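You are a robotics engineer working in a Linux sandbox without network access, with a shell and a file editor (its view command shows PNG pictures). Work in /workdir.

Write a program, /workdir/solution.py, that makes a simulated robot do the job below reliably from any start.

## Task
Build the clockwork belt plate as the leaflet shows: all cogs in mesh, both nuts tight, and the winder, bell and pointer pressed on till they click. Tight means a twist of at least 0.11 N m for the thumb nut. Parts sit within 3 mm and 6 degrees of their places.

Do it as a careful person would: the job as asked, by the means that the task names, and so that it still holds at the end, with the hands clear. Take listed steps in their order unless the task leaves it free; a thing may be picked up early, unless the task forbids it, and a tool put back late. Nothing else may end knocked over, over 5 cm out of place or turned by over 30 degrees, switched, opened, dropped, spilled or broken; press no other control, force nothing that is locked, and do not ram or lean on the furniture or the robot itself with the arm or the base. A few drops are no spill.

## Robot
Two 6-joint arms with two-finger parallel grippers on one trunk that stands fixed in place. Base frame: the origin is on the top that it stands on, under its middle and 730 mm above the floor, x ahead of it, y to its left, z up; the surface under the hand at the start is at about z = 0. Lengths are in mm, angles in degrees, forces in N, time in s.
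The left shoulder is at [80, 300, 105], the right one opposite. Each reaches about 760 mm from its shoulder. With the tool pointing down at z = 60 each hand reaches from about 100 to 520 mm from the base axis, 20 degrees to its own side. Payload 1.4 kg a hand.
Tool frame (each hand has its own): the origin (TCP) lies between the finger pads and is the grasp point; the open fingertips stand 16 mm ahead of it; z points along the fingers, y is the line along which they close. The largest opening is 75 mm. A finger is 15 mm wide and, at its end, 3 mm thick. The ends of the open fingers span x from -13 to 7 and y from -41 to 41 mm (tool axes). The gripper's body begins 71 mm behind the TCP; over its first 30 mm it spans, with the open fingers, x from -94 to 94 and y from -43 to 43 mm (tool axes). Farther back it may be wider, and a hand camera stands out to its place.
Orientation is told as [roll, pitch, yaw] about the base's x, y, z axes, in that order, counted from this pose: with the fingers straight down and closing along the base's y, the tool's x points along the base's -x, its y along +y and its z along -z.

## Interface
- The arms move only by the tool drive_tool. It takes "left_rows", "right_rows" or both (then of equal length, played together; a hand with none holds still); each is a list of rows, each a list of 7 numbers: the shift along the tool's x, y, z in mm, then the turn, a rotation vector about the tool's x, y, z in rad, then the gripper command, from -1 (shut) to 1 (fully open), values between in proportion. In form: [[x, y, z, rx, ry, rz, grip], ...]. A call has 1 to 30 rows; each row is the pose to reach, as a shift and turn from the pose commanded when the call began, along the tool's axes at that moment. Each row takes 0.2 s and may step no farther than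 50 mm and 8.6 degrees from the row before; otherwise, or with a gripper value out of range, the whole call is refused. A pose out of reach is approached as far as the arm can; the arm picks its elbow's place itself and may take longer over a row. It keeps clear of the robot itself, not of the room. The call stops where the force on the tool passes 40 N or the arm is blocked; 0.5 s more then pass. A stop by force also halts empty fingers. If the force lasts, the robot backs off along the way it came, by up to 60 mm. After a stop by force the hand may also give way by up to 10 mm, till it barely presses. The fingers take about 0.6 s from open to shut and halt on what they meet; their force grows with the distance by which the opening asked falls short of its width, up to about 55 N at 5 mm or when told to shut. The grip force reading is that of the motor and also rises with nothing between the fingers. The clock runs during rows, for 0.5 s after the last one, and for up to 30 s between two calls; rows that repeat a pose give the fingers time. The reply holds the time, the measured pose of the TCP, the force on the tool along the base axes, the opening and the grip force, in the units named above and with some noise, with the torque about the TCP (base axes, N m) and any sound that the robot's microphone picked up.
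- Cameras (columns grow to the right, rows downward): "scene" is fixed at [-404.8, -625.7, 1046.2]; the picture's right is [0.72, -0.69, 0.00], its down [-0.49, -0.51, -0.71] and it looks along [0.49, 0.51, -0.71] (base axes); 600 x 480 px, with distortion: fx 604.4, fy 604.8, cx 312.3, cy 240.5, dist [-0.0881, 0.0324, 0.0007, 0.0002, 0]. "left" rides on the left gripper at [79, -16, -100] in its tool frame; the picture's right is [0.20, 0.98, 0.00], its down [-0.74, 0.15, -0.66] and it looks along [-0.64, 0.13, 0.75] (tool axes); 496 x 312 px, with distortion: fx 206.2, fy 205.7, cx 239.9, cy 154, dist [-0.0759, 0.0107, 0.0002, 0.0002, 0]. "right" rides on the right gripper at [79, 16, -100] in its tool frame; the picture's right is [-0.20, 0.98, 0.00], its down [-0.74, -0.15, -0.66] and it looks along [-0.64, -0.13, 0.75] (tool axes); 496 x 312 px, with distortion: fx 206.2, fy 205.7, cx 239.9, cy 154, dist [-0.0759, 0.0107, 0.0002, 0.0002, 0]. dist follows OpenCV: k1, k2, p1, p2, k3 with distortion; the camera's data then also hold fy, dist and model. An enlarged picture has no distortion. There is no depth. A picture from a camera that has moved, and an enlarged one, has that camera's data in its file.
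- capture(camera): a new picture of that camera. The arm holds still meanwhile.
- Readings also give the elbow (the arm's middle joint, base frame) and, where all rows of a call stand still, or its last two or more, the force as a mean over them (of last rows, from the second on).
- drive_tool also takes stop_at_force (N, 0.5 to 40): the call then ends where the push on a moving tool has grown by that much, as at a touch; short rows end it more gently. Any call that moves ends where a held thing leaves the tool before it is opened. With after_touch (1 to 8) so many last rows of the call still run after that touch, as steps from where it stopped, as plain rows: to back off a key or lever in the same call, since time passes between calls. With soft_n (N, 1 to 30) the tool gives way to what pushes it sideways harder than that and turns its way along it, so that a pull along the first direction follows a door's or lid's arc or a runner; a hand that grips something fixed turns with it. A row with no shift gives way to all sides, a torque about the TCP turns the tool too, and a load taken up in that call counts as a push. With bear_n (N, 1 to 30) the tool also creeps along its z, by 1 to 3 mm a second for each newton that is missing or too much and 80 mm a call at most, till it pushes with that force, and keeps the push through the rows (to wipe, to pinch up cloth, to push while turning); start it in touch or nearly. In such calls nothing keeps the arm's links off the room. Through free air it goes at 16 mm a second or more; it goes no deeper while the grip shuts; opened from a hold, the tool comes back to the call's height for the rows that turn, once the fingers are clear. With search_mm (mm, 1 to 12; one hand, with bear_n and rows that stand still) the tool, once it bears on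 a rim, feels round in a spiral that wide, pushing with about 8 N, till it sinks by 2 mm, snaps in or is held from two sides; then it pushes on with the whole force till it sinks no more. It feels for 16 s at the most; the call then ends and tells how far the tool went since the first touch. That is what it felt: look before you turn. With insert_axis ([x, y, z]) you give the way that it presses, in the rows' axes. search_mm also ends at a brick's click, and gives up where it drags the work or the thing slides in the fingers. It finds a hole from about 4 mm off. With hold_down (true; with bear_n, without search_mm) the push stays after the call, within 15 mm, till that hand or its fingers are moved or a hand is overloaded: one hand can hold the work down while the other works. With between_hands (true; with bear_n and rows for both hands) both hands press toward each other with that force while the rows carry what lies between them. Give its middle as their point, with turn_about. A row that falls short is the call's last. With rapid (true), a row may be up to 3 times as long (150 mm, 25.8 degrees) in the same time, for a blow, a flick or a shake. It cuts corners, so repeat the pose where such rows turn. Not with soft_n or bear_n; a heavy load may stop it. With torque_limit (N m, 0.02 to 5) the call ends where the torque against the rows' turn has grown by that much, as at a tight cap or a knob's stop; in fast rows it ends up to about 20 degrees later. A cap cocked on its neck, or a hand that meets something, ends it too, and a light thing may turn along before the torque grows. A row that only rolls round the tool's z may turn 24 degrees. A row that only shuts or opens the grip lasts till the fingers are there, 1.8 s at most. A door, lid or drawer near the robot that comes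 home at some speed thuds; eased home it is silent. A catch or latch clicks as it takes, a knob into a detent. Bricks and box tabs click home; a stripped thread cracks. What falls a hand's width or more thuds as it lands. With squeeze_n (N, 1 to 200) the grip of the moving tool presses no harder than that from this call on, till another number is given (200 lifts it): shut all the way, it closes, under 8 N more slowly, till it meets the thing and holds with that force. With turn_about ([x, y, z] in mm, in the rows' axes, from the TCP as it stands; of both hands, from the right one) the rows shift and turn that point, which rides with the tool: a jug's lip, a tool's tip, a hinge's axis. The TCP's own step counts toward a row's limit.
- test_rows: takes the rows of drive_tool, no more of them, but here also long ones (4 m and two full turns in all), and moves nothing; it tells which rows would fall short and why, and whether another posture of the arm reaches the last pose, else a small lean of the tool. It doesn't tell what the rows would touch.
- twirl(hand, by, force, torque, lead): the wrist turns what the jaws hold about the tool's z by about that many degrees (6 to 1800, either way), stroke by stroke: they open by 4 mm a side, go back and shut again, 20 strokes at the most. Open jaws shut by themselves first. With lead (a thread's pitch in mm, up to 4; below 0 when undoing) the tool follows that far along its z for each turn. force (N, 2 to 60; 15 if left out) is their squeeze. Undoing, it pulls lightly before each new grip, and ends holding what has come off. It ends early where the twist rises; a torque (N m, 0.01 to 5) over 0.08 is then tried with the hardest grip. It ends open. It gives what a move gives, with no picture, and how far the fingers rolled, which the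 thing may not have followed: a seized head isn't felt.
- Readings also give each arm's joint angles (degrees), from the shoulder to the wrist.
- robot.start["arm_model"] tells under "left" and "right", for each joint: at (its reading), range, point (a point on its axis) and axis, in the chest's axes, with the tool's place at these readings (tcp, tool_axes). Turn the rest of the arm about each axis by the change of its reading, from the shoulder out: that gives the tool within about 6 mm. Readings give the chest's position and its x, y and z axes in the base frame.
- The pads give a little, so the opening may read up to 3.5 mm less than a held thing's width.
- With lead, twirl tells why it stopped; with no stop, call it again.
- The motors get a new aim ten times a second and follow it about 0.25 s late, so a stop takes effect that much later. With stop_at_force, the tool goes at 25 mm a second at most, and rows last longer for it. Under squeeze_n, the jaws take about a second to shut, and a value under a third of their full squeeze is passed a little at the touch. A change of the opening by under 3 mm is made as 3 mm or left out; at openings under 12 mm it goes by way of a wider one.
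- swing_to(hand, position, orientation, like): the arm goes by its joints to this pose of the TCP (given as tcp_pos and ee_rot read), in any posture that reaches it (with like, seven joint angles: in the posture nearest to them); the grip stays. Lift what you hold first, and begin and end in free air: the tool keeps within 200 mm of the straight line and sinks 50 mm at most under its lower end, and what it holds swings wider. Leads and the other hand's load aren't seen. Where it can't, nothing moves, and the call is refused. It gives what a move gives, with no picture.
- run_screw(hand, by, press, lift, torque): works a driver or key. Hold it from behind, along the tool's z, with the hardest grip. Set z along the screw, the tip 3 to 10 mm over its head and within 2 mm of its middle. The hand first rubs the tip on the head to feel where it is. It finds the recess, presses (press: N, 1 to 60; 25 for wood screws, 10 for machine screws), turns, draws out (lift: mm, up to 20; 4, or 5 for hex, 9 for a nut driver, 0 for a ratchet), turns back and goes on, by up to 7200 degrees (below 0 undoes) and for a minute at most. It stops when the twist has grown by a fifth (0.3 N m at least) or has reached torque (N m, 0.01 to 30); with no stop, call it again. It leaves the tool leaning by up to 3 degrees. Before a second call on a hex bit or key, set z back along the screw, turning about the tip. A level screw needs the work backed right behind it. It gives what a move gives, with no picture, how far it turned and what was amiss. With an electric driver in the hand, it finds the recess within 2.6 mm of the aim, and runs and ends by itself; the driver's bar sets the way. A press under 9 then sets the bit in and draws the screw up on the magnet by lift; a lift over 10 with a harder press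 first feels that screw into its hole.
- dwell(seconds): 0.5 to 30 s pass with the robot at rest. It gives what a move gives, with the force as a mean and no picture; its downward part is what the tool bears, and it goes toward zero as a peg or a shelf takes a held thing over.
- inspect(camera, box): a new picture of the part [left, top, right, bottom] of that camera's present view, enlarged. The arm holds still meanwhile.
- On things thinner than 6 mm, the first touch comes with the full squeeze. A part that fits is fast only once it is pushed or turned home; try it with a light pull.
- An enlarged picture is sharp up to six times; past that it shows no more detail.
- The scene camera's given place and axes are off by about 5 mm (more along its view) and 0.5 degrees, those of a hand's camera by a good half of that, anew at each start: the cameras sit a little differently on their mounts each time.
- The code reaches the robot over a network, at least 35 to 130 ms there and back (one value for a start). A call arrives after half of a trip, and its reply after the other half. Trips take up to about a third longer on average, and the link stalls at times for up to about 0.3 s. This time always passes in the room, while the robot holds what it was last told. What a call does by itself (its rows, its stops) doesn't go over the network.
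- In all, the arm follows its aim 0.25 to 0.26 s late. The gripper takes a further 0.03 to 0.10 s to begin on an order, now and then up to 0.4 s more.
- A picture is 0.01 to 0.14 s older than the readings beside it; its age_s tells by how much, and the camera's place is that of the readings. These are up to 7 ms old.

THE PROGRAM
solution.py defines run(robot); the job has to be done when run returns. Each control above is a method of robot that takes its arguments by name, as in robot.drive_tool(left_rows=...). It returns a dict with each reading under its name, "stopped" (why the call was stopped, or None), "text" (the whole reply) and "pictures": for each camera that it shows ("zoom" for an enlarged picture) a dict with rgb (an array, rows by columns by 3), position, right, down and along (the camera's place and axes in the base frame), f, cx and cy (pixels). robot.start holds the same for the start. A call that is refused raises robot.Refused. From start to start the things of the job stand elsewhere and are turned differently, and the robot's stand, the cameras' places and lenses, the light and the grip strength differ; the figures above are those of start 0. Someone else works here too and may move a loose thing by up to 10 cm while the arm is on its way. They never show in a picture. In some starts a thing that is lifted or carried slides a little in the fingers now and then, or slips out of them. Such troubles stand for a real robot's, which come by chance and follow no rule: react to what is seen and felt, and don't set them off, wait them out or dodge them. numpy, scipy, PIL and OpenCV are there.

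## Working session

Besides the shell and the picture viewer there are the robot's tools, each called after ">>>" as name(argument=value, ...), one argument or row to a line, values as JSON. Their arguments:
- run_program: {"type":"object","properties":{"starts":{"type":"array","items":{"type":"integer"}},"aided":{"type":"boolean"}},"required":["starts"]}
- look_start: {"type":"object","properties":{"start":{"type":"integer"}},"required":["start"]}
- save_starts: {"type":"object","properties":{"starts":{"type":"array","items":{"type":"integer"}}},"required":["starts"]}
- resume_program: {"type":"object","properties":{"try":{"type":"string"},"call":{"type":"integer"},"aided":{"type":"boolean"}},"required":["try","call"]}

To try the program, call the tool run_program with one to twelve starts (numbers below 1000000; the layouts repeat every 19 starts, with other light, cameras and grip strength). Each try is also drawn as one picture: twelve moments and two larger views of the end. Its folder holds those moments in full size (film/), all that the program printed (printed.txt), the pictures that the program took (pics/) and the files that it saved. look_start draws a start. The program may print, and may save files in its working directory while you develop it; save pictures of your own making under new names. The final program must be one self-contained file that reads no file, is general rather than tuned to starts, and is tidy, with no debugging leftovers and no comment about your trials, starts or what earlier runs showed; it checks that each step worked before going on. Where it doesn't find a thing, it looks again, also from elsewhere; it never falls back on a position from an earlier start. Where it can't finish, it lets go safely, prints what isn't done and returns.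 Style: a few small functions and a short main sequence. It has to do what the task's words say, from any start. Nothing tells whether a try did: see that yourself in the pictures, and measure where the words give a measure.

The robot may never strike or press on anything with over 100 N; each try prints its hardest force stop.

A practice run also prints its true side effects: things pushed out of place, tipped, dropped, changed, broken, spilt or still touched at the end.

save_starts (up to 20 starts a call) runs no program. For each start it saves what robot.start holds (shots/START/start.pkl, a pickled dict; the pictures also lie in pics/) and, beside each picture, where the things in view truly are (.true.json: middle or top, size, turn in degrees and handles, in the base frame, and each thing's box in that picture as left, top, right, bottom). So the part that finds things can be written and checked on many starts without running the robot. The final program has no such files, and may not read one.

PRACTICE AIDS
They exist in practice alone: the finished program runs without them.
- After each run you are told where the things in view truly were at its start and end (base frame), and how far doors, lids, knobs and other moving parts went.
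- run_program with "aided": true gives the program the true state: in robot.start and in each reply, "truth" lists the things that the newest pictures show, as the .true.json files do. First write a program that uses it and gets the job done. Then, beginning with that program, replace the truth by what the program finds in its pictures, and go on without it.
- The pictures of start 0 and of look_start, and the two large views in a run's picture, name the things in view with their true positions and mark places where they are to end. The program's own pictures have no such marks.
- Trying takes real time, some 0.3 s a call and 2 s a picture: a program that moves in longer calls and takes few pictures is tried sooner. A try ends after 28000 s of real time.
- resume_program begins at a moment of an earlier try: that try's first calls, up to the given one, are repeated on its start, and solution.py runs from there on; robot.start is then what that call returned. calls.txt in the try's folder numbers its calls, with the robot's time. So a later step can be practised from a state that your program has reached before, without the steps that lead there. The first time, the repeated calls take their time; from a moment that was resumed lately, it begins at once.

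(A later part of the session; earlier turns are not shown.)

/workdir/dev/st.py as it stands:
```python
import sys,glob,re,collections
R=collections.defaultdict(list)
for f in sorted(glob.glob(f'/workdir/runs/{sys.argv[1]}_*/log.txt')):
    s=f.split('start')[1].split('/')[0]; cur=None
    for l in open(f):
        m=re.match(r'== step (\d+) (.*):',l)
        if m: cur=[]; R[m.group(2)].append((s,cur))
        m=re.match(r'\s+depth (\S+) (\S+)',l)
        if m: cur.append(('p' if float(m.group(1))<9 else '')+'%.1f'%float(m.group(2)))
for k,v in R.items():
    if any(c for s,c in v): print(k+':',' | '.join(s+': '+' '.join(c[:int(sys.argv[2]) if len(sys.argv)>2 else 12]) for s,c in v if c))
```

```bash
cd /workdir && cat dev/log.py dev/m1.py dev/lib.py dev/ed.py res.sh lg.sh; nproc; free -g
```

```text
# ---- development logging
import pickle, os
np.set_printoptions(precision=2,suppress=True,linewidth=200)
_N=[0]; _T0=time.time(); _print=print
def print(*a,**k):
    with open('log.txt','a') as f: _print(*a,file=f)
def _shot(view,shape,pose,tag,size=420):
    u=projected(view,shape,pose)[1] if pose is not None else np.zeros((0,2))
    im=view.rgb[:,:,::-1].copy(); k=2 if im.shape[1]<700 else 1
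    im=cv2.resize(im,None,fx=k,fy=k,interpolation=cv2.INTER_CUBIC)
    for p in (u+.5)*k-.5: cv2.circle(im,tuple(int(x) for x in np.round(p*16)),14,(255,255,0),-1,cv2.LINE_AA,4)
    _N[0]+=1; name=f'v{_N[0]:03d}_{tag}'.replace(' ','_'); cv2.imwrite(name+'.jpg',im); return name
def _keep(_name,view,**k):
    pickle.dump(dict(png=cv2.imencode('.png',view.rgb)[1],pose=view.pose,focal=view.focal,centre=view.centre,
        screens=[getattr(s,'keywords',None) for s in view.screens],**k),open(_name+'.pkl','wb'))
_fh=find_held
def find_held(view,part,expected,*a,**k):
    pose,share=_fh(view,part,expected,*a,**k); n=_shot(view,part.shape,pose,'held '+part.name); _keep(n,view,expected=expected,found=pose,name=part.name)
    print('   ',n,'%.2f'%share,None if pose is None else np.r_[pose[:3,3]-expected[:3,3],to_vector(inv(expected)@pose)[3:]]); return pose,share
_fp=find_plate
def find_plate(view,shape,guesses,reach,*a,**k):
    pose,share=_fp(view,shape,guesses,reach,*a,**k)
    if reach<=15:
        n=_shot(view,shape,pose,'plate'); print('   ',n,'%.2f'%share,to_vector(pose),len(projected(view,shape,pose)[0]))
    return pose,share
_fq=find_part
def find_part(view,part,bench,spots,reach,*a,**k):
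    pose,share=_fq(view,part,bench,spots,reach,*a,**k)
    if reach>15:
        n='scene '+part.name
        if view.focal<2000 and view.eye[2]<500: n=_shot(view,part.shape,pose,'loose '+part.name); _keep(n,view,spots=spots,plate=bench.plate,found=pose,name=part.name)
        print('   ',n,'%.2f'%share,None if pose is None else (pose[:3,3],round(tilt(pose),1)))
    return pose,share
_se=search
def search(bench,view,*a,**k):
    if view.eye[2]>500 and not os.path.exists('mosaic.pkl'): _keep('mosaic',view,plate=bench.plate)
    return _se(bench,view,*a,**k)
_cal=calibrate
def calibrate(bench,arm):
    _cal(bench,arm); print('    errors',arm.hand,arm.errors,[apply(arm.mount,t)-FINGERTIP for t in arm.finger_sightings])
class Counted:
    def __init__(s,robot,n=0): s.t=0; print(time.ctime()); s.r,s.n,s.start,s.Refused=robot,n,robot.start,robot.Refused
    def __getattr__(s,name):
        f=getattr(s.r,name)
        def call(**k):
            r=f(**k); s.n+=1; s.t=r.get('time',s.t)
            extra=[l for l in r['text'].split('\n') if not l.startswith(('left','right','time:','chest'))]
            if name not in('inspect','capture') and (extra or r.get('stopped')): print('    !',s.n,name,r.get('stopped'),extra)
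            return r
        return call
def save_state(bench,i):
    r=bench.robot; bench.robot=None
    for a in bench.arms: a.robot=None
    st=dict(plate=bench.plate,parts=[(p.pose,p.yaw,p.fast,p.fitted) for p in bench.parts],arms=[dict(a.__dict__) for a in bench.arms],n=r.n,i=i,start=r.start,extra={k:v for k,v in bench.__dict__.items() if k not in('robot','parts','arms','plate')})
    pickle.dump(st,open(f'state{i:02d}.pkl','wb')); bench.robot=r
    for a in bench.arms: a.robot=r
    print(f'== step {i} {bench.parts[i].name if i<15 else ""}: call {r.n}, {time.time()-_T0:.0f} s, sim {r.t:.0f}')
def load_state(robot,path):
    st=pickle.load(open(path,'rb')); r=Counted(robot,st['n']); r.start=st['start']
    b=Bench.__new__(Bench); b.robot,b.parts,b.plate,b.arms=r,leaflet(),st['plate'],[]; b.__dict__.update(st['extra'])
    for p,t in zip(b.parts,st['parts']): p.pose,p.yaw,p.fast,p.fitted=t
    for d in st['arms']:
        a=Arm.__new__(Arm); a.__dict__.update(d); a.robot=r; a.command=d.get('command',a.aim); b.arms.append(a)
    return b,st['i']
def truth(robot,*names):
    r=robot.capture(camera='left'); r2=robot.capture(camera='scene'); seen=[]
    T=r.get('truth',[]),r2.get('truth',[])
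    for t in T:
        for o in (t if isinstance(t,list) else t.get('things',[])):
            line=(o['name'],o.get('centre'),o.get('yaw'),o.get('tilt'))
            if any(n in o['name'] for n in names) and line not in seen: seen.append(line)
    print('    truth',seen)
_SL=[]; _send=Arm.send
def _s2(self,aims,**k):
    try: _send(self,aims,**k)
    finally:
        _SL.append((self.hand,self.q,self.command,self.reply[self.hand+'_force'],self.reply[self.hand+'_torque'])); pass
Arm.send=_s2
TRIES=5
def run(robot):
    import traceback
    bench=Bench(Counted(robot)); fails=0
    for i,part in enumerate(bench.parts):
        save_state(bench,i)
        try: install(bench,part)
        except Exception:
            print('FAILED',part.name,traceback.format_exc()[-400:]); fails+=1
            try: free_hands(bench,part)
            except Exception: print(traceback.format_exc()[-400:])
            if fails>1: break
    save_state(bench,15)
    for arm in bench.arms: arm.park()
    _print('fitted',''.join(str(p.setbacks) if p.fitted else 'X' for p in bench.parts))
import glob,pickle,sys,time,json
def load(letters):
    g={}
    for p in letters:
        for f in glob.glob(f'/workdir/src/{p}_*.py'): exec(compile(open(f).read(),f,'exec'),g)
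    return g
globals().update({k:v for k,v in load('abcdefghijk').items() if not k.startswith('__')})
np.set_printoptions(precision=2,suppress=True,linewidth=200)
def picview(p,pose=None): return View(np.maximum(p['rgb'],1),camera_pose(p) if pose is None else pose,p['f'],np.array([p['cx'],p['cy']]))
def overlay(v,items,size=400,margin=15,box=None):
    U=[projected(v,s,T)[1] for s,T in items]; A=np.vstack(U+[v.pixels(T[:3,3])[None] for s,T in items])
    c=(A.min(0)+A.max(0))/2; h=np.ptp(A,axis=0).max()/2+margin; k=size/2/h
    M=np.array([[k,0,size/2-k*c[0]],[0,k,size/2-k*c[1]]])
    im=cv2.warpAffine(v.rgb[:,:,::-1].copy(),M,(size,size),flags=cv2.INTER_CUBIC)
    for u,col in zip(U,itertools.cycle([(255,255,0),(255,0,255),(0,255,0)])):
        for p in u@M[:,:2].T+M[:,2]: cv2.circle(im,tuple(int(x) for x in np.round(p*16)),14,col,-1,cv2.LINE_AA,4)
    return im
def sheet(ims,cols,name='/workdir/view/a.png'):
    ims=list(ims)
    while len(ims)%cols: ims.append(0*ims[0])
    cv2.imwrite(name,np.vstack([np.hstack(ims[i:i+cols]) for i in range(0,len(ims),cols)]))
def label(im,t):
    cv2.putText(im,t,(3,14),0,.45,(0,0,0),3); cv2.putText(im,t,(3,14),0,.45,(255,255,255),1); return im
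def bundle(views,poses,make,par,free,doubt,reaches=(1.2,.8,.5,.4,.4,.4),sig=1.):
    par=dict(par); g0=list(poses); poses=list(poses); ch=np.zeros((len(poses),6))
    for reach in reaches:
        Js,rs,Ws,wins=[],[],[],[]
        sh=make(**par)
        alts=[make(**{**par,f:par[f]+1e-3}) for f in free]
        for i,(v,T) in enumerate(zip(views,poses)):
            P,u,n=projected(v,sh,T); gr=v.grain(T[:3,3]); win=max(1.5,reach/gr)
            o,s=v.edges(u,n,round(win)); J=np.zeros((len(P),len(free)+6*len(poses)))
            for k,a in enumerate(alts):
                u2=projected(v,a,T)[1]; j=norm(u[:,None]-u2[None],axis=2).argmin(1); d=((u2[j]-u)*n).sum(1)/1e-3
                J[:,k]=np.where(abs(d)<30/gr,d,0)
            ac=np.column_stack([((v.pixels(P+.01*a)-u)*n).sum(1)/.01 for a in(X,Y,Z)])
            S=np.hstack([ac,np.radians(np.cross(P-T[:3,3],ac))]); J[:,len(free)+6*i:][:,:6]=S
            Js.append(J); rs.append(o+S@ch[i]); Ws.append(np.minimum(s/.5,1)**2*4); wins.append(0*o+win)
        J=np.vstack(Js); r,W,win=map(np.concatenate,(rs,Ws,wins)); x=np.r_[np.zeros(len(free)),ch.ravel()]
        pr=np.diag(1/np.square(np.r_[[sig]*len(free),np.tile(doubt,len(poses))]))
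        for it in range(5):
            w=W/(1+((r-J@x)/(.5*win))**2)**2; x=np.linalg.solve(J.T*w@J+pr,J.T*w@r)
        for k,f in enumerate(free): par[f]+=x[k]
        ch=x[len(free):].reshape(-1,6); poses=[at(turn(c[3:],1)@G,G[:3,3]+c[:3]) for c,G in zip(ch,g0)]
    print({k:round(float(v),2) for k,v in par.items()},'rms %.2f'%np.sqrt((w*(r-J@x)**2).sum()/w.sum()),[round(float(agreement(v,make(**par),T).mean()),2) for v,T in zip(views,poses)])
    return par,poses
class FakeArm(Arm):
    def __init__(s,hand): s.hand=hand; s.lens=np.eye(4); s.set_errors(np.zeros(15)); s.goal=s.rest=np.zeros(6)
def layout(n):
    th={}
    for c in('scene','left','right'):
        for t in json.load(open(f'/workdir/shots/{n}/pics/000_{c}.true.json'))['things']: th[(t['name'],tuple(t['centre']))]=t
    th=list(th.values()); b=Bench.__new__(Bench); b.parts=leaflet(); b.arms=[FakeArm(h) for h in SIDE]; b.missed=[]
    c=[t for t in th if 'plate' in t['name']][0]['centre']; b.board=b.plate=shift(c[0]+1.1,c[1]-.5)
    for p in b.parts:
        t=next((t for t in th if t['name']==p.name),None)
        if t is None: continue
        th.remove(t); c=t['centre']; z=t['foot_top_z'][0]
        if t['tilt']>5 and p.kind!='winder': z=9
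        if p.kind=='winder': z=float(min(9,ground(b,np.array(c))))
        p.pose=shift(c[0],c[1],z)@turn(Z,t['yaw']+(90 if p.kind in('bar','winder') else 0))
        if p.kind=='winder': p.pose=p.pose@ON_ITS_SIDE
    return b
def lean(T): return '%+.0f'%math.copysign(180-tilt(T),-T[2,0])
def loadview(f):
    d=pickle.load(open(f,'rb')); return View(cv2.imdecode(d['png'],1),d['pose'],d['focal'],d['centre']),d
def sub(f,a,b,n=1):
    import glob; f=glob.glob(f'/workdir/src/{f}_*.py')[0] if len(f)==1 else f
    s=open(f).read(); assert a in s,(f,a); open(f,'w').write(s.replace(a,b) if n==0 else s.replace(a,b,n))
def cut(f,a,b,new):
    import glob; f=glob.glob(f'/workdir/src/{f}_*.py')[0] if len(f)==1 else f
    s=open(f).read(); i=s.index(a); j=s.index(b,i) if b else len(s); open(f,'w').write(s[:i]+new+s[j:])
#!/bin/bash
# res.sh rundir step last [template]
sed "s#STATE#$1/state$(printf %02d $2).pkl#; s#LAST#$3#" /workdir/dev/${4:-r}.py > /workdir/dev/_r.py
cd /workdir && python3 build.py $(ls src/*.py) dev/log.py dev/_r.py && grep "== step $2 " runs/$1/log.txt
#!/usr/bin/env python3
import sys,glob,re
d=sorted(glob.glob('/workdir/runs/'+sys.argv[1])+glob.glob('/workdir/runs/'+sys.argv[1]+'_*'))[0]
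a=sys.argv[2] if len(sys.argv)>2 else '.'; b=sys.argv[3] if len(sys.argv)>3 else None
on=False
for l in open(d+'/log.txt'):
    if on and b and re.search(b,l): break
    on=on or bool(re.search(a,l))
    if not on or l.startswith('    scene') and float(re.search(r' (-?\d\.\d\d) ',l).group(1))>.6: continue
    l=re.sub(r'np\.float64|array','',l); l=re.sub(r'(\.\d\d)\d+',r'\1',l); l=re.sub(r'[(),]','',l); l=re.sub(r' +',' ',l)
    l=l.replace('the commanded pose is now the measured one','').replace('butterfly_','').replace('[ ','[').replace(' ]',']')
    print(l.rstrip()[:150])
2
               total        used        free      shared  buff/cache   available
Mem:               3           0           3           0           0           3
Swap:              0           0           0
```

```bash
cd /workdir && for s in 21 32 31 33 34 24 25 29; do echo "#### $s"; grep -E "^== step|Setback|FAILED" runs/026_start$s/log.txt | awk '/^== step/{s=$0; next}{print s " :: " $0}' | cut -c1-190; done
```

```text
#### 21
== step 0 cream collar: call 2, 3 s, sim 2 :: Setback: the cream collar is not where it was.
== step 14 red pointer: call 808, 3989 s, sim 1245 :: Setback: the red pointer does not go on its pin.
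#### 32
== step 14 red pointer: call 751, 3868 s, sim 1145 :: Setback: the red pointer does not go on its pin.
== step 14 red pointer: call 751, 3868 s, sim 1145 :: Setback: the red pointer does not go on its pin.
#### 31
== step 1 large gold cog: call 126, 598 s, sim 182 :: Setback: the left arm stopped: stopped in row 6 (left hand): the held thing left the tool; the commanded pose is now the measured one.
== step 1 large gold cog: call 126, 598 s, sim 182 :: Setback: the large gold cog has not gone home.
== step 2 copper double cog: call 224, 982 s, sim 324 :: Setback: the right arm stopped: out of reach.
== step 11 thumb nut: call 724, 3349 s, sim 1103 :: Setback: the thumb nut does not go on its pin.
== step 11 thumb nut: call 724, 3349 s, sim 1103 :: Setback: the left arm stopped: out of reach.
== step 11 thumb nut: call 724, 3349 s, sim 1103 :: Setback: the left arm stopped: out of reach.
#### 33
== step 4 middle silver cog: call 241, 1113 s, sim 366 :: Setback: the middle silver cog is not where it was.
== step 8 black pillar: call 400, 1684 s, sim 601 :: Setback: the black pillar is not seen on its pin.
== step 8 black pillar: call 400, 1684 s, sim 601 :: Setback: the black pillar is not seen on its pin.
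== step 8 black pillar: call 400, 1684 s, sim 601 :: Setback: the black pillar is not where it was.
== step 8 black pillar: call 400, 1684 s, sim 601 :: Setback: the black pillar is not where it was.
== step 8 black pillar: call 400, 1684 s, sim 601 :: Setback: the black pillar is not where it was.
== step 8 black pillar: call 400, 1684 s, sim 601 :: FAILED black pillar Traceback (most recent call last):
== step 12 butterfly winder: call 860, 3971 s, sim 1284 :: Setback: the butterfly winder does not go on its pin.
== step 12 butterfly winder: call 860, 3971 s, sim 1284 :: Setback: the right arm stopped: stopped in row 1 (right hand): the force on the tool passed its limit at 40 N (the readings are fro
== step 12 butterfly winder: call 860, 3971 s, sim 1284 :: Setback: the right arm stopped: stopped in row 3 (right hand): the held thing left the tool; the commanded pose is now the measured
== step 14 red pointer: call 1091, 5214 s, sim 1694 :: Setback: the plate is not seen.
== step 14 red pointer: call 1091, 5214 s, sim 1694 :: Setback: the red pointer has not gone home.
== step 14 red pointer: call 1091, 5214 s, sim 1694 :: Setback: the red pointer has not gone home.
== step 14 red pointer: call 1091, 5214 s, sim 1694 :: Setback: the red pointer has not gone home.
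#### 34
== step 7 black pillar: call 281, 1290 s, sim 423 :: Setback: the black pillar has not gone home.
== step 7 black pillar: call 281, 1290 s, sim 423 :: Setback: the black pillar is not seen on its pin.
== step 12 butterfly winder: call 700, 3571 s, sim 1095 :: Setback: the butterfly winder does not go on its pin.
== step 12 butterfly winder: call 700, 3571 s, sim 1095 :: Setback: the butterfly winder does not go on its pin.
== step 12 butterfly winder: call 700, 3571 s, sim 1095 :: Setback: the butterfly winder does not go on its pin.
== step 12 butterfly winder: call 700, 3571 s, sim 1095 :: Setback: the butterfly winder does not go on its pin.
== step 12 butterfly winder: call 700, 3571 s, sim 1095 :: Setback: the butterfly winder does not go on its pin.
== step 12 butterfly winder: call 700, 3571 s, sim 1095 :: FAILED butterfly winder Traceback (most recent call last):
#### 24
== step 12 butterfly winder: call 732, 3454 s, sim 1082 :: Setback: the butterfly winder does not go on its pin.
== step 12 butterfly winder: call 732, 3454 s, sim 1082 :: Setback: the butterfly winder does not go on its pin.
#### 25
== step 7 black pillar: call 322, 1472 s, sim 495 :: Setback: the black pillar is not seen on its pin.
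== step 9 bridge bar: call 410, 1801 s, sim 630 :: Setback: the bridge bar does not go on its pin.
== step 9 bridge bar: call 410, 1801 s, sim 630 :: Setback: the bridge bar does not go on its pin.
#### 29
== step 12 butterfly winder: call 718, 3626 s, sim 1083 :: Setback: the butterfly winder does not go on its pin.
```

```bash
cd /workdir && for s in 21 32; do grep -E "^== step" runs/026_start$s/log.txt; done; ./lg.sh 026_start32 "== step 14" | head -120
```

```text
== step 0 cream collar: call 2, 3 s, sim 2
== step 1 large gold cog: call 90, 482 s, sim 139
== step 2 copper double cog: call 120, 574 s, sim 170
== step 3 gold double cog: call 168, 738 s, sim 231
== step 4 middle silver cog: call 207, 909 s, sim 292
== step 5 single copper cog: call 245, 1052 s, sim 338
== step 6 small silver cog: call 276, 1173 s, sim 378
== step 7 black pillar: call 315, 1314 s, sim 429
== step 8 black pillar: call 352, 1461 s, sim 486
== step 9 bridge bar: call 389, 1613 s, sim 545
== step 10 thumb nut: call 419, 1708 s, sim 583
== step 11 thumb nut: call 546, 2507 s, sim 802
== step 12 butterfly winder: call 669, 3284 s, sim 998
== step 13 silver bell: call 768, 3795 s, sim 1185
== step 14 red pointer: call 808, 3989 s, sim 1245
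== step 15 : call 916, 4468 s, sim 1409
== step 0 cream collar: call 2, 3 s, sim 2
== step 1 large gold cog: call 73, 450 s, sim 115
== step 2 copper double cog: call 129, 635 s, sim 190
== step 3 gold double cog: call 174, 834 s, sim 260
== step 4 middle silver cog: call 217, 1038 s, sim 326
== step 5 single copper cog: call 254, 1194 s, sim 381
== step 6 small silver cog: call 312, 1418 s, sim 455
== step 7 black pillar: call 337, 1528 s, sim 486
== step 8 black pillar: call 378, 1698 s, sim 554
== step 9 bridge bar: call 402, 1792 s, sim 592
== step 10 thumb nut: call 433, 1905 s, sim 632
== step 11 thumb nut: call 550, 2699 s, sim 837
== step 12 butterfly winder: call 672, 3480 s, sim 1029
== step 13 silver bell: call 715, 3692 s, sim 1093
== step 14 red pointer: call 751, 3868 s, sim 1145
== step 15 : call 1008, 5079 s, sim 1517
== step 14 red pointer: call 751 3868 s sim 1145
red pointer [488.37 -436.36 8.47] right 4.63
 v176_loose_red_pointer 0.88 [486.16 -443.26 6.41] 1.0
 loose [485.65 -442.89 6.81] -2.18
 gap [[-3.02 0.54 -0.96]] [-0.06 0.68 -0.89 1.38 -0. 0.04] [0.7 0.27 3.86 -4.13 1.5 1.2]
 gap [[-2.91 -0.56 -1.18]] [-0.12 0.18 0. 0.5 0.11 -0.21] [0.7 0.27 3.86 -4.13 1.5 1.2]
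 gap [[-1.95 -0.18 -1.29]] [-0.03 0.15 0.07 0.26 0.13 -0.13] [0.7 0.27 3.86 -4.13 1.5 1.2]
 gap [[-1.94 0.04 -1.29]] [-0.05 0.12 0.12 0.24 0.03 -0.14] [0.7 0.27 3.86 -4.13 1.5 1.2]
 v177_held_red_pointer 0.73 [0.74 -0.72 2.2 0.55 -0.09 6.3]
 v178_held_red_pointer 0.71 [-0.09 -0.65 0.65 0.17 0.21 -0.59]
 v179_plate 0.59 [319.16 -151.96 -0.81 0.12 0.86 -1.27] 486
 gap [[-0.42 1.48 -1.25]] [0.26 -0.48 0.73 -0.86 -0.09 0.37] [0.7 0.8 3.63 -4.43 1.5 1.2]
 gap [[1.62 0.23 1.05]] [-0.08 -0.3 0.03 -0.36 0.04 0.25] [0.7 0.8 3.63 -4.43 1.5 1.2]
 depth 6.5 1.24 [1.65 0.03]
 v180_held_red_pointer 0.70 [0.07 0.25 -0.24 0.07 0.01 -0.12]
 v181_plate 0.57 [322.72 -151.2 -1.24 0.14 0.24 -1.17] 447
 gap [[1.85 0.43 0.39]] [0.03 -0.01 -0.08 -0.28 0.1 -0.18] [0.7 0.82 3.6 -4.42 1.5 1.2]
 gap [[1.11 0.24 0.59]] [-0.02 -0. -0.14 -0.09 0.02 0.05] [0.7 0.82 3.6 -4.42 1.5 1.2]
 gap [[0.52 0.88 1.19]] [0.09 -0.16 -0.14 0.01 -0.06 0.16] [0.7 0.82 3.6 -4.42 1.5 1.2]
 gap [[-0.05 -0.18 -0.43]] [-0.01 -0. 0.1 -0.09 0.02 -0.07] [0.7 0.82 3.6 -4.42 1.5 1.2]
 depth 9 1.73 [-0.94 -0.7]
 v182_held_red_pointer 0.70 [0.1 -0.8 0.04 0.68 -0.99 3.74]
 v183_plate 0.56 [324. -151.16 -0.87 0.3 -0.06 -1.25] 470
 gap [[0.34 -0.64 0.67]] [-0.25 -0.35 0.17 -0.1 -0.18 -0.48] [0.7 0.81 3.61 -4.41 1.5 1.2]
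 gap [[2.56 -0.33 1.75]] [-0.15 0.14 -0.55 0.13 0.15 -0.07] [0.7 0.81 3.61 -4.41 1.5 1.2]
 gap [[-0.71 -0.6 -0.76]] [-0.08 -0.17 0.35 -0.22 0.01 0.16] [0.7 0.81 3.61 -4.41 1.5 1.2]
 gap [[-1.14 0.38 1.63]] [0.23 -0.27 -0.11 0.38 0.1 0.16] [0.7 0.81 3.61 -4.41 1.5 1.2]
 depth 9 0.87 [-0.72 0.46]
 v184_held_red_pointer 0.73 [-0.17 0.25 -0.04 -0.7 0.77 0.8]
 v185_plate 0.62 [323.01 -151.33 -1.06 0.32 0.21 -1.2] 513
 gap [[-1.44 2.42 0.53]] [0.45 -0.59 0.43 -0.33 -0.18 0.47] [0.7 0.81 3.61 -4.42 1.5 1.2]
 gap [[1.2 1.1 -0.27]] [-0.07 0.08 -0.04 -0.27 -0.31 -0.18] [0.7 0.81 3.61 -4.42 1.5 1.2]
 gap [[0.23 -0.03 0.89]] [0.14 -0.18 -0.02 0.01 0.23 0.13] [0.7 0.81 3.61 -4.42 1.5 1.2]
 depth 9 1.71 [-0.59 -0.05]
 v186_held_red_pointer 0.69 [-0.07 -0.11 0.18 0.02 0.21 0.23]
 v187_plate 0.59 [323.26 -151.24 -1.16 0.34 0.11 -1.13] 492
 gap [[-0.71 -0.71 0.5]] [-0.1 -0.18 0.06 0.16 -0. 0.02] [0.7 0.82 3.61 -4.43 1.5 1.2]
 depth 6.5 4.20 [0.72 -1.29]
 v188_held_red_pointer 0.43 [-0.42 -2.85 1.39 0.48 -5.37 -4.84]
 v189_plate 0.56 [323.01 -150.64 -0.72 0.51 0.18 -1.06] 468
 gap [[0.53 -0.73 0.69]] [-0.11 -0.35 0.18 -0.18 0.1 -0.18] [0.7 0.84 3.6 -4.44 1.5 1.2]
 gap [[-0.44 0.33 1.99]] [-0.04 -0.37 -0.11 0.29 -0.19 -0.05] [0.7 0.84 3.6 -4.44 1.5 1.2]
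 gap [[0.27 0.53 1.29]] [-0.04 -0.18 -0.14 0.12 -0.19 -0.06] [0.7 0.84 3.6 -4.44 1.5 1.2]
 gap [[0.92 0.94 1.49]] [0.34 -0.16 -0.19 -0.07 0.32 0.47] [0.7 0.84 3.6 -4.44 1.5 1.2]
 depth 9 -1.89 [0.75 0.22]
 v190_held_red_pointer 0.72 [0.51 3.97 -2.18 -0.33 4.86 4.61]
 v191_plate 0.58 [322.45 -151.47 -1.58 0.2 0.32 -1.22] 510
 gap [[-1.37 -0.01 -0.27]] [0.09 0.01 0.07 0.15 0.02 0.35] [0.7 0.88 3.55 -4.43 1.5 1.2]
 gap [[-0.18 -0.91 -0.16]] [-0.12 -0.27 0.3 -0.13 0.01 -0.51] [0.7 0.88 3.55 -4.43 1.5 1.2]
 gap [[-0.72 0.2 -0.16]] [0.1 -0.07 0.12 -0.02 0.03 0.19] [0.7 0.88 3.55 -4.43 1.5 1.2]
 gap [[1.2 0.94 0.65]] [0.11 -0.25 0.07 -0.36 0.02 0.07] [0.7 0.88 3.55 -4.43 1.5 1.2]
 depth 9 -3.06 [2.09 0.74]
 v192_held_red_pointer 0.68 [1.08 2.09 -2.65 0.62 -0.51 -0.79]
 v193_plate 0.54 [322.92 -151.43 -0.76 0.4 0.17 -1.12] 491
 gap [[2.35 -1.33 0.89]] [-0.45 0.05 -0.27 0. -0.08 -0.61] [0.7 0.86 3.55 -4.41 1.5 1.2]
 gap [[0.63 -0.24 1.08]] [-0.02 -0.15 -0.1 0.02 0.13 0.12] [0.7 0.86 3.55 -4.41 1.5 1.2]
 gap [[0.21 -0.56 0.38]] [-0.02 -0.09 0.01 0. 0.17 0.01] [0.7 0.86 3.55 -4.41 1.5 1.2]
 depth 9 -2.17 [-0.36 -0.52]
 v194_held_red_pointer 0.67 [0.78 2.07 -2.36 0.29 -0.04 -0.06]
 v195_plate 0.60 [321.72 -151.1 -1.83 0.38 0.37 -1.] 483
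 gap [[-1.41 -1.79 0.24]] [-0.41 -0.35 0.29 0.18 -0.23 -0.32] [0.7 0.88 3.53 -4.41 1.5 1.2]
 gap [[1.2 1.08 0.65]] [0.21 -0.03 -0.13 -0.16 0.12 0.06] [0.7 0.88 3.53 -4.41 1.5 1.2]
 gap [[1.3 -0.03 0.55]] [-0.03 -0.07 -0.07 -0.19 0.12 0.12] [0.7 0.88 3.53 -4.41 1.5 1.2]
 gap [[-1.18 2.19 0.44]] [0.55 -0.12 0.02 -0. 0.08 0.67] [0.7 0.88 3.53 -4.41 1.5 1.2]
 depth 9 -3.25 [-0.5 1.91]
 v196_held_red_pointer 0.72 [0.71 2.72 -2.92 -0.42 0.15 0.92]
 v197_plate 0.60 [322.71 -152.55 -1.12 0.33 0.27 -1.28] 490
 gap [[-0.27 0.09 -0.18]] [0.05 -0.03 0.07 -0.03 0.01 0.03] [0.7 0.87 3.56 -4.43 1.5 1.2]
 depth 9 5.18 [-1.48 0.82]
Setback: the red pointer does not go on its pin.
red pointer [481.96 -443.74 12.9] right 4.76
 v198_loose_red_pointer 0.90 [483.19 -446.32 5.9] 0.8
 loose [482.58 -446. 6.55] -2.44
 gap [[-2.36 0.01 -0.61]] [-0.15 0.52 -0.7 1.07 -0.19 -0.23] [0.7 0.31 3.79 -4.1 1.5 1.2]
 gap [[-1.72 -0.18 -0.74]] [-0.07 0.02 0.15 0.17 0.07 0.06] [0.7 0.31 3.79 -4.1 1.5 1.2]
 gap [[-2.73 0.77 -0.93]] [0.11 0.02 0.21 0.38 0.3 -0.07] [0.7 0.31 3.79 -4.1 1.5 1.2]
 gap [[2.3 -0.61 0.24]] [-0.06 0.12 -0.29 -0.25 -0.26 -0.22] [0.7 0.31 3.79 -4.1 1.5 1.2]
 v199_held_red_pointer 0.73 [1.45 -0.41 1.32 -0.79 -0.85 -3.06]
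 v200_held_red_pointer 0.77 [0.16 -0.02 -0.01 0.91 -0.08 2.2]
 v201_plate 0.56 [318.75 -151.59 -1.5 0.26 0.86 -0.95] 604
 gap [[1.04 0.08 -0.21]] [-0.19 -0.17 0.2 -0.34 -0.21 -0.52] [0.7 0.75 3.68 -4.43 1.5 1.2]
 depth 6.5 0.62 [1.29 0.3]
 v202_held_red_pointer 0.79 [-0.03 -0.2 0.22 -0.09 0.05 0.04]
 v203_plate 0.55 [323.97 -151.02 -0.93 0.37 0.1 -1.19] 748
 gap [[0.68 1.04 0.26]] [0.28 -0.23 0.17 -0.45 0.19 0.53] [0.7 0.74 3.68 -4.42 1.5 1.2]
 gap [[0.48 -1.19 0.35]] [-0.23 -0.14 0.06 -0.02 0.06 -0.23] [0.7 0.74 3.68 -4.42 1.5 1.2]
 gap [[0.57 0.52 0.45]] [0.12 -0.02 -0.09 -0.06 0.08 0.12] [0.7 0.74 3.68 -4.42 1.5 1.2]
 gap [[1.02 1.63 0.17]] [0.12 -0.02 -0.02 -0.36 -0.16 0.46] [0.7 0.74 3.68 -4.42 1.5 1.2]
 depth 9 1.23 [0.72 1.47]
 v204_held_red_pointer 0.77 [0.05 -0.21 0.23 0.34 -0.01 -0.33]
 v205_plate 0.52 [322.74 -151.29 -1.7 0.17 0.37 -1.03] 519
 gap [[-0.16 1.23 0.85]] [0.13 0.08 -0.28 0.22 -0.17 0.29] [0.7 0.75 3.66 -4.41 1.5 1.2]
 gap [[0.5 -0.65 -0.06]] [-0.11 0. 0.01 -0.02 0.07 -0.33] [0.7 0.75 3.66 -4.41 1.5 1.2]
 gap [[-0.66 -0.07 -0.75]] [-0.03 -0.32 0.48 -0.38 -0.08 0.07] [0.7 0.75 3.66 -4.41 1.5 1.2]
 gap [[0.17 0.4 1.35]] [0.1 -0.29 -0.04 0.04 0.05 0.02] [0.7 0.75 3.66 -4.41 1.5 1.2]
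 depth 9 2.17 [-1.12 -0.49]
 v206_held_red_pointer 0.78 [-0.06 -0.24 0.25 -0.09 0.01 0.07]
 v207_plate 0.53 [323.77 -151.27 -0.63 0.36 0.03 -1.01] 530
 gap [[1.23 0.61 0.76]] [0.06 -0.09 -0.09 -0.17 0.03 0.01] [0.7 0.74 3.68 -4.42 1.5 1.2]
 gap [[-0.37 -0.13 0.55]] [0.03 -0.15 0.02 0.11 0.03 -0.08] [0.7 0.74 3.68 -4.42 1.5 1.2]
 depth 9 1.76 [-0.99 -0.86]
 v208_held_red_pointer 0.75 [-0.04 -0.46 0.66 0.24 0.61 -0.25]
 v209_plate 0.49 [323.56 -151.74 -0.87 0.31 0.09 -1.15] 534
 gap [[-0.77 -0.38 0.02]] [-0.01 -0.04 0.03 0.13 0.02 0.12] [0.7 0.75 3.67 -4.43 1.5 1.2]
 depth 6.5 5.37 [1.27 -0.24]
 v210_held_red_pointer 0.75 [0.61 3.49 -3.9 0.04 -0.37 -0.08]
 v211_plate 0.54 [323.87 -150.69 -0.57 0.44 -0.11 -1.] 576
 gap [[-2.17 -1.29 -0.08]] [-0.11 -0.31 0.33 0.23 -0.02 -0.14] [0.7 0.82 3.61 -4.43 1.5 1.2]
 gap [[2.74 -0.12 0.93]] [-0.26 -0.11 -0.13 -0.35 -0.06 -0.27] [0.7 0.82 3.61 -4.43 1.5 1.2]
 gap [[-0.29 0.85 1.72]] [0.19 -0.19 -0.22 0.3 -0.01 0.11] [0.7 0.82 3.61 -4.43 1.5 1.2]
 gap [[0.11 -0.99 0.53]] [-0.15 -0.13 0.01 0.08 0.07 -0.14] [0.7 0.82 3.61 -4.43 1.5 1.2]
 depth 9 -3.14 [0.62 -0.65]
 v212_held_red_pointer 0.75 [0.55 3.42 -3.66 -0.05 0.37 -0.12]
 v213_plate 0.51 [322.88 -151.11 -1.11 0.34 0.18 -1.01] 553
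 gap [[-2.3 -1.14 0.39]] [-0.02 -0.41 0.31 0.29 0.03 -0.18] [0.7 0.83 3.6 -4.43 1.5 1.2]
 gap [[0.03 1.1 0.39]] [0.22 0.02 -0.11 -0.03 0.02 0.5] [0.7 0.83 3.6 -4.43 1.5 1.2]
 gap [[1.14 0.53 0.38]] [-0.11 0.15 -0.25 -0. -0.18 -0.03] [0.7 0.83 3.6 -4.43 1.5 1.2]
 gap [[-1.01 -0.24 0.59]] [0.06 -0.08 -0.05 0.29 0.04 0.1] [0.7 0.83 3.6 -4.43 1.5 1.2]
 depth 9 -3.50 [-0.72 -0.1]
 v214_held_red_pointer 0.77 [0.5 3.33 -3.84 -0.14 -0.42 -0.03]
```

```bash
cd /workdir && grep -l "search_mm" -r dev src_old1 src_old2 runs/*/calls.txt 2>/dev/null | head -30; grep -h "search_mm" -r dev src_old1 src_old2 2>/dev/null | head; ls runs | head -80; python3 dev/st.py 026
```

```text
002_start1
003_start8
004_start3
005_start8
006_start16
006_start6
006_start9
007_start9
008_start16
008_start9
009_start0
009_start7
010_start16
011_start16
012_start9
013_start9
014_start9
015_start9
016_start9
017_start9
018_start9
019_start9
020_start9
021_start16
021_start4
021_start9
022_start0
022_start7
023_start0
023_start1
023_start10
023_start14
023_start16
023_start18
023_start3
023_start7
024_start10
025_start1
025_start10
025_start5
026_start19
026_start21
026_start22
026_start24
026_start25
026_start26
026_start27
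026_start29
026_start31
026_start32
026_start33
026_start34
cream collar: 19: p2.9 -0.4 -0.1 8.8 | 21: p0.9 9.4 | 22: p1.1 9.0 | 24: p1.9 -0.2 -0.1 8.0 | 25: p-2.4 7.1 | 26: p0.2 8.0 | 27: p0.4 0.9 2.2 8.7 | 29: p1.9 0.3 0.4 7.4 | 31: p0.9 -0.0 0.2 0.2 p-0.3 0.6 1.8 1.6 0.8 7.5 | 32: p-2.4 5.6 | 33: p-0.1 0.2 -0.0 9.8 | 34: p1.1 1.3 1.4 8.6
large gold cog: 19: p-0.7 1.4 0.6 11.2 | 21: p0.5 8.9 | 22: p0.5 8.9 | 24: p-0.9 5.5 | 25: p-0.8 6.8 | 26: p0.2 9.6 | 27: p7.2 -4.3 -4.7 -4.1 p-1.0 2.5 9.0 | 29: p-0.6 4.2 10.0 | 31: p9.0 -4.5 -5.8 8.7 | 32: p0.4 8.8 | 33: p-0.1 10.2 | 34: p-1.1 6.7
copper double cog: 19: p0.6 1.4 0.9 10.6 | 21: p0.3 8.7 | 22: p0.4 0.9 10.3 | 24: p0.3 8.3 | 25: p-0.2 0.8 0.0 9.3 | 26: p-0.1 8.2 | 27: p0.4 0.8 0.9 9.8 | 29: p0.7 8.4 | 31: p-0.5 8.1 | 32: p1.0 0.1 0.3 7.8 | 33: p12.1 -1.6 -4.7 -3.9 p-0.8 1.8 19.7 | 34: p-0.0 10.4
gold double cog: 19: p1.8 9.9 | 21: p2.0 1.6 1.2 8.6 | 22: p2.0 9.4 | 24: p1.0 1.6 1.6 8.6 | 25: p1.0 1.6 1.7 9.0 | 26: p1.0 9.1 | 29: p2.2 8.1 | 31: p3.1 8.1 | 32: p5.5 -2.2 -1.9 8.2 | 33: p1.1 0.9 0.7 9.5 | 34: p1.5 1.1 1.4 8.0
middle silver cog: 19: p2.1 11.1 | 21: p2.2 1.5 0.8 10.2 | 22: p2.2 9.8 | 24: p2.3 9.3 | 25: p1.5 0.9 9.3 | 26: p1.4 1.1 1.0 8.2 | 29: p2.1 1.5 1.3 8.7 | 31: p1.9 8.5 | 32: p2.1 0.6 1.0 8.6 | 33: p1.7 8.4 | 34: p0.7 8.0
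single copper cog: 19: p2.4 -0.3 -0.8 8.0 | 21: p0.6 0.9 9.6 | 22: p0.8 9.5 | 24: p0.7 8.7 | 25: p-0.6 -0.3 0.7 10.5 | 26: p0.4 9.0 | 29: p0.7 9.0 | 31: p1.2 0.5 0.6 9.3 | 32: p-0.4 2.4 2.1 10.5 | 33: p0.1 7.9 | 34: p-1.0 10.1
small silver cog: 19: p0.8 7.0 | 21: p2.1 1.2 0.8 10.6 | 22: p1.9 0.5 0.7 8.0 | 24: p1.4 8.0 | 25: p1.3 0.8 0.9 9.9 | 26: p0.9 1.2 0.5 8.1 | 29: p0.5 1.1 1.5 8.5 | 31: p2.1 0.5 -0.1 7.9 | 32: p1.6 8.9 | 33: p0.7 1.5 10.8 | 34: p1.2 8.7
black pillar: 19: p1.2 1.9 2.4 9.5 | 19: p1.6 2.0 1.8 1.4 p0.8 7.9 | 21: p1.4 1.3 1.3 9.8 | 21: p1.4 0.8 0.6 11.0 | 22: p1.2 8.3 | 22: p-0.8 3.2 3.4 4.7 p1.9 2.5 0.3 0.2 -0.8 -0.3 p0.8 1.8 | 24: p2.2 1.1 0.5 1.3 p2.0 1.2 1.1 9.3 | 24: p0.8 5.3 6.9 | 25: p-0.2 0.4 0.1 -0.8 p0.2 8.7 | 25: p0.1 7.0 | 26: p0.7 1.5 1.2 9.2 | 26: p2.1 10.2 | 29: p2.2 1.6 1.5 1.4 p2.6 9.6 | 29: p0.8 0.1 0.2 6.5 | 31: p1.6 0.6 1.4 0.7 p1.5 0.8 1.3 0.7 0.8 9.5 | 31: p1.6 0.5 0.6 7.1 | 32: p0.4 0.7 0.2 9.3 | 32: p1.1 10.2 | 33: p0.6 1.2 1.4 9.3 | 33: p5.7 -3.0 -3.0 10.6 | 34: p0.0 1.4 0.4 9.2 | 34: p2.9 1.0 0.8 8.0
bridge bar: 19: p3.5 -1.1 -0.3 8.7 | 21: p0.6 11.1 | 22: p0.6 0.7 0.2 0.5 p0.1 5.7 | 24: p1.7 0.7 -0.4 11.0 | 25: p2.0 1.1 1.4 1.8 p2.1 1.0 1.3 2.1 1.9 2.3 p2.2 1.6 | 26: p1.0 5.2 11.2 | 29: p1.2 8.5 | 31: p1.8 8.5 | 32: p1.0 9.6 | 33: p0.4 8.6 | 34: p1.7 0.9 11.5
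thumb nut: 19: p-0.2 0.1 0.6 1.3 p5.0 -3.3 -0.5 1.1 0.8 | 21: p2.0 5.7 | 21: p1.3 5.7 | 22: p1.4 5.3 | 22: p1.1 6.6 | 24: p1.7 7.7 | 24: p2.1 0.0 -0.2 5.4 | 25: p3.5 -1.7 -2.2 2.0 p-0.2 6.0 | 25: p1.3 0.5 5.8 | 26: p1.5 5.2 | 26: p0.8 6.0 | 29: p0.1 6.7 | 29: p5.1 -2.3 -2.1 2.8 p0.1 7.1 | 31: p2.1 5.9 | 31: p1.7 0.3 0.8 0.7 p0.6 0.5 1.6 1.7 1.3 1.4 p-0.2 0.7 | 32: p-1.2 5.8 | 32: p0.2 6.0 | 33: p-0.3 6.3 | 33: p2.9 0.4 0.6 0.2 p1.6 7.0 | 34: p0.9 1.2 0.4 1.0 p0.9 6.1 | 34: p-0.4 6.5
butterfly winder: 21: p1.6 1.0 1.0 6.6 | 24: p0.2 1.7 0.4 5.1 p0.8 -0.1 1.5 -0.2 0.1 3.0 p2.1 1.0 | 25: p-0.6 2.7 2.0 6.8 | 29: p-0.4 1.9 0.7 2.4 p0.3 0.5 1.2 -0.6 -0.7 4.0 p-0.8 2.0 | 31: p0.4 8.5 | 32: p-0.3 7.6 | 33: p-1.1 3.1 2.4 1.5 p0.5 1.9 1.3 2.4 1.0 1.7 p-0.3 4.8 | 34: p-1.0 2.3 2.3 4.1 p3.3 -1.8 -1.6 -1.9 1.5 -1.7 p-1.5 2.4
silver bell: 21: p0.7 0.7 8.5 | 24: p-0.1 7.5 | 25: p-1.5 8.2 | 29: p0.6 1.1 0.0 8.8 | 31: p0.4 9.1 | 32: p-0.7 9.6 | 33: p0.0 8.6 | 34: p-1.3 0.0 1.0 7.9
red pointer: 21: p1.1 3.2 2.2 3.4 p2.2 1.1 0.9 0.7 0.7 0.3 p1.0 9.3 | 24: p1.5 8.2 | 25: p-2.0 8.2 | 29: p2.3 3.4 1.1 8.5 | 31: p1.3 10.2 | 32: p1.2 1.7 0.9 1.7 p4.2 -1.9 -3.1 -2.2 -3.3 5.2 p0.6 1.2 | 33: p-3.3 7.7 | 34: p1.1 2.6 1.5 1.5 p1.9 1.5 0.9 8.9
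```

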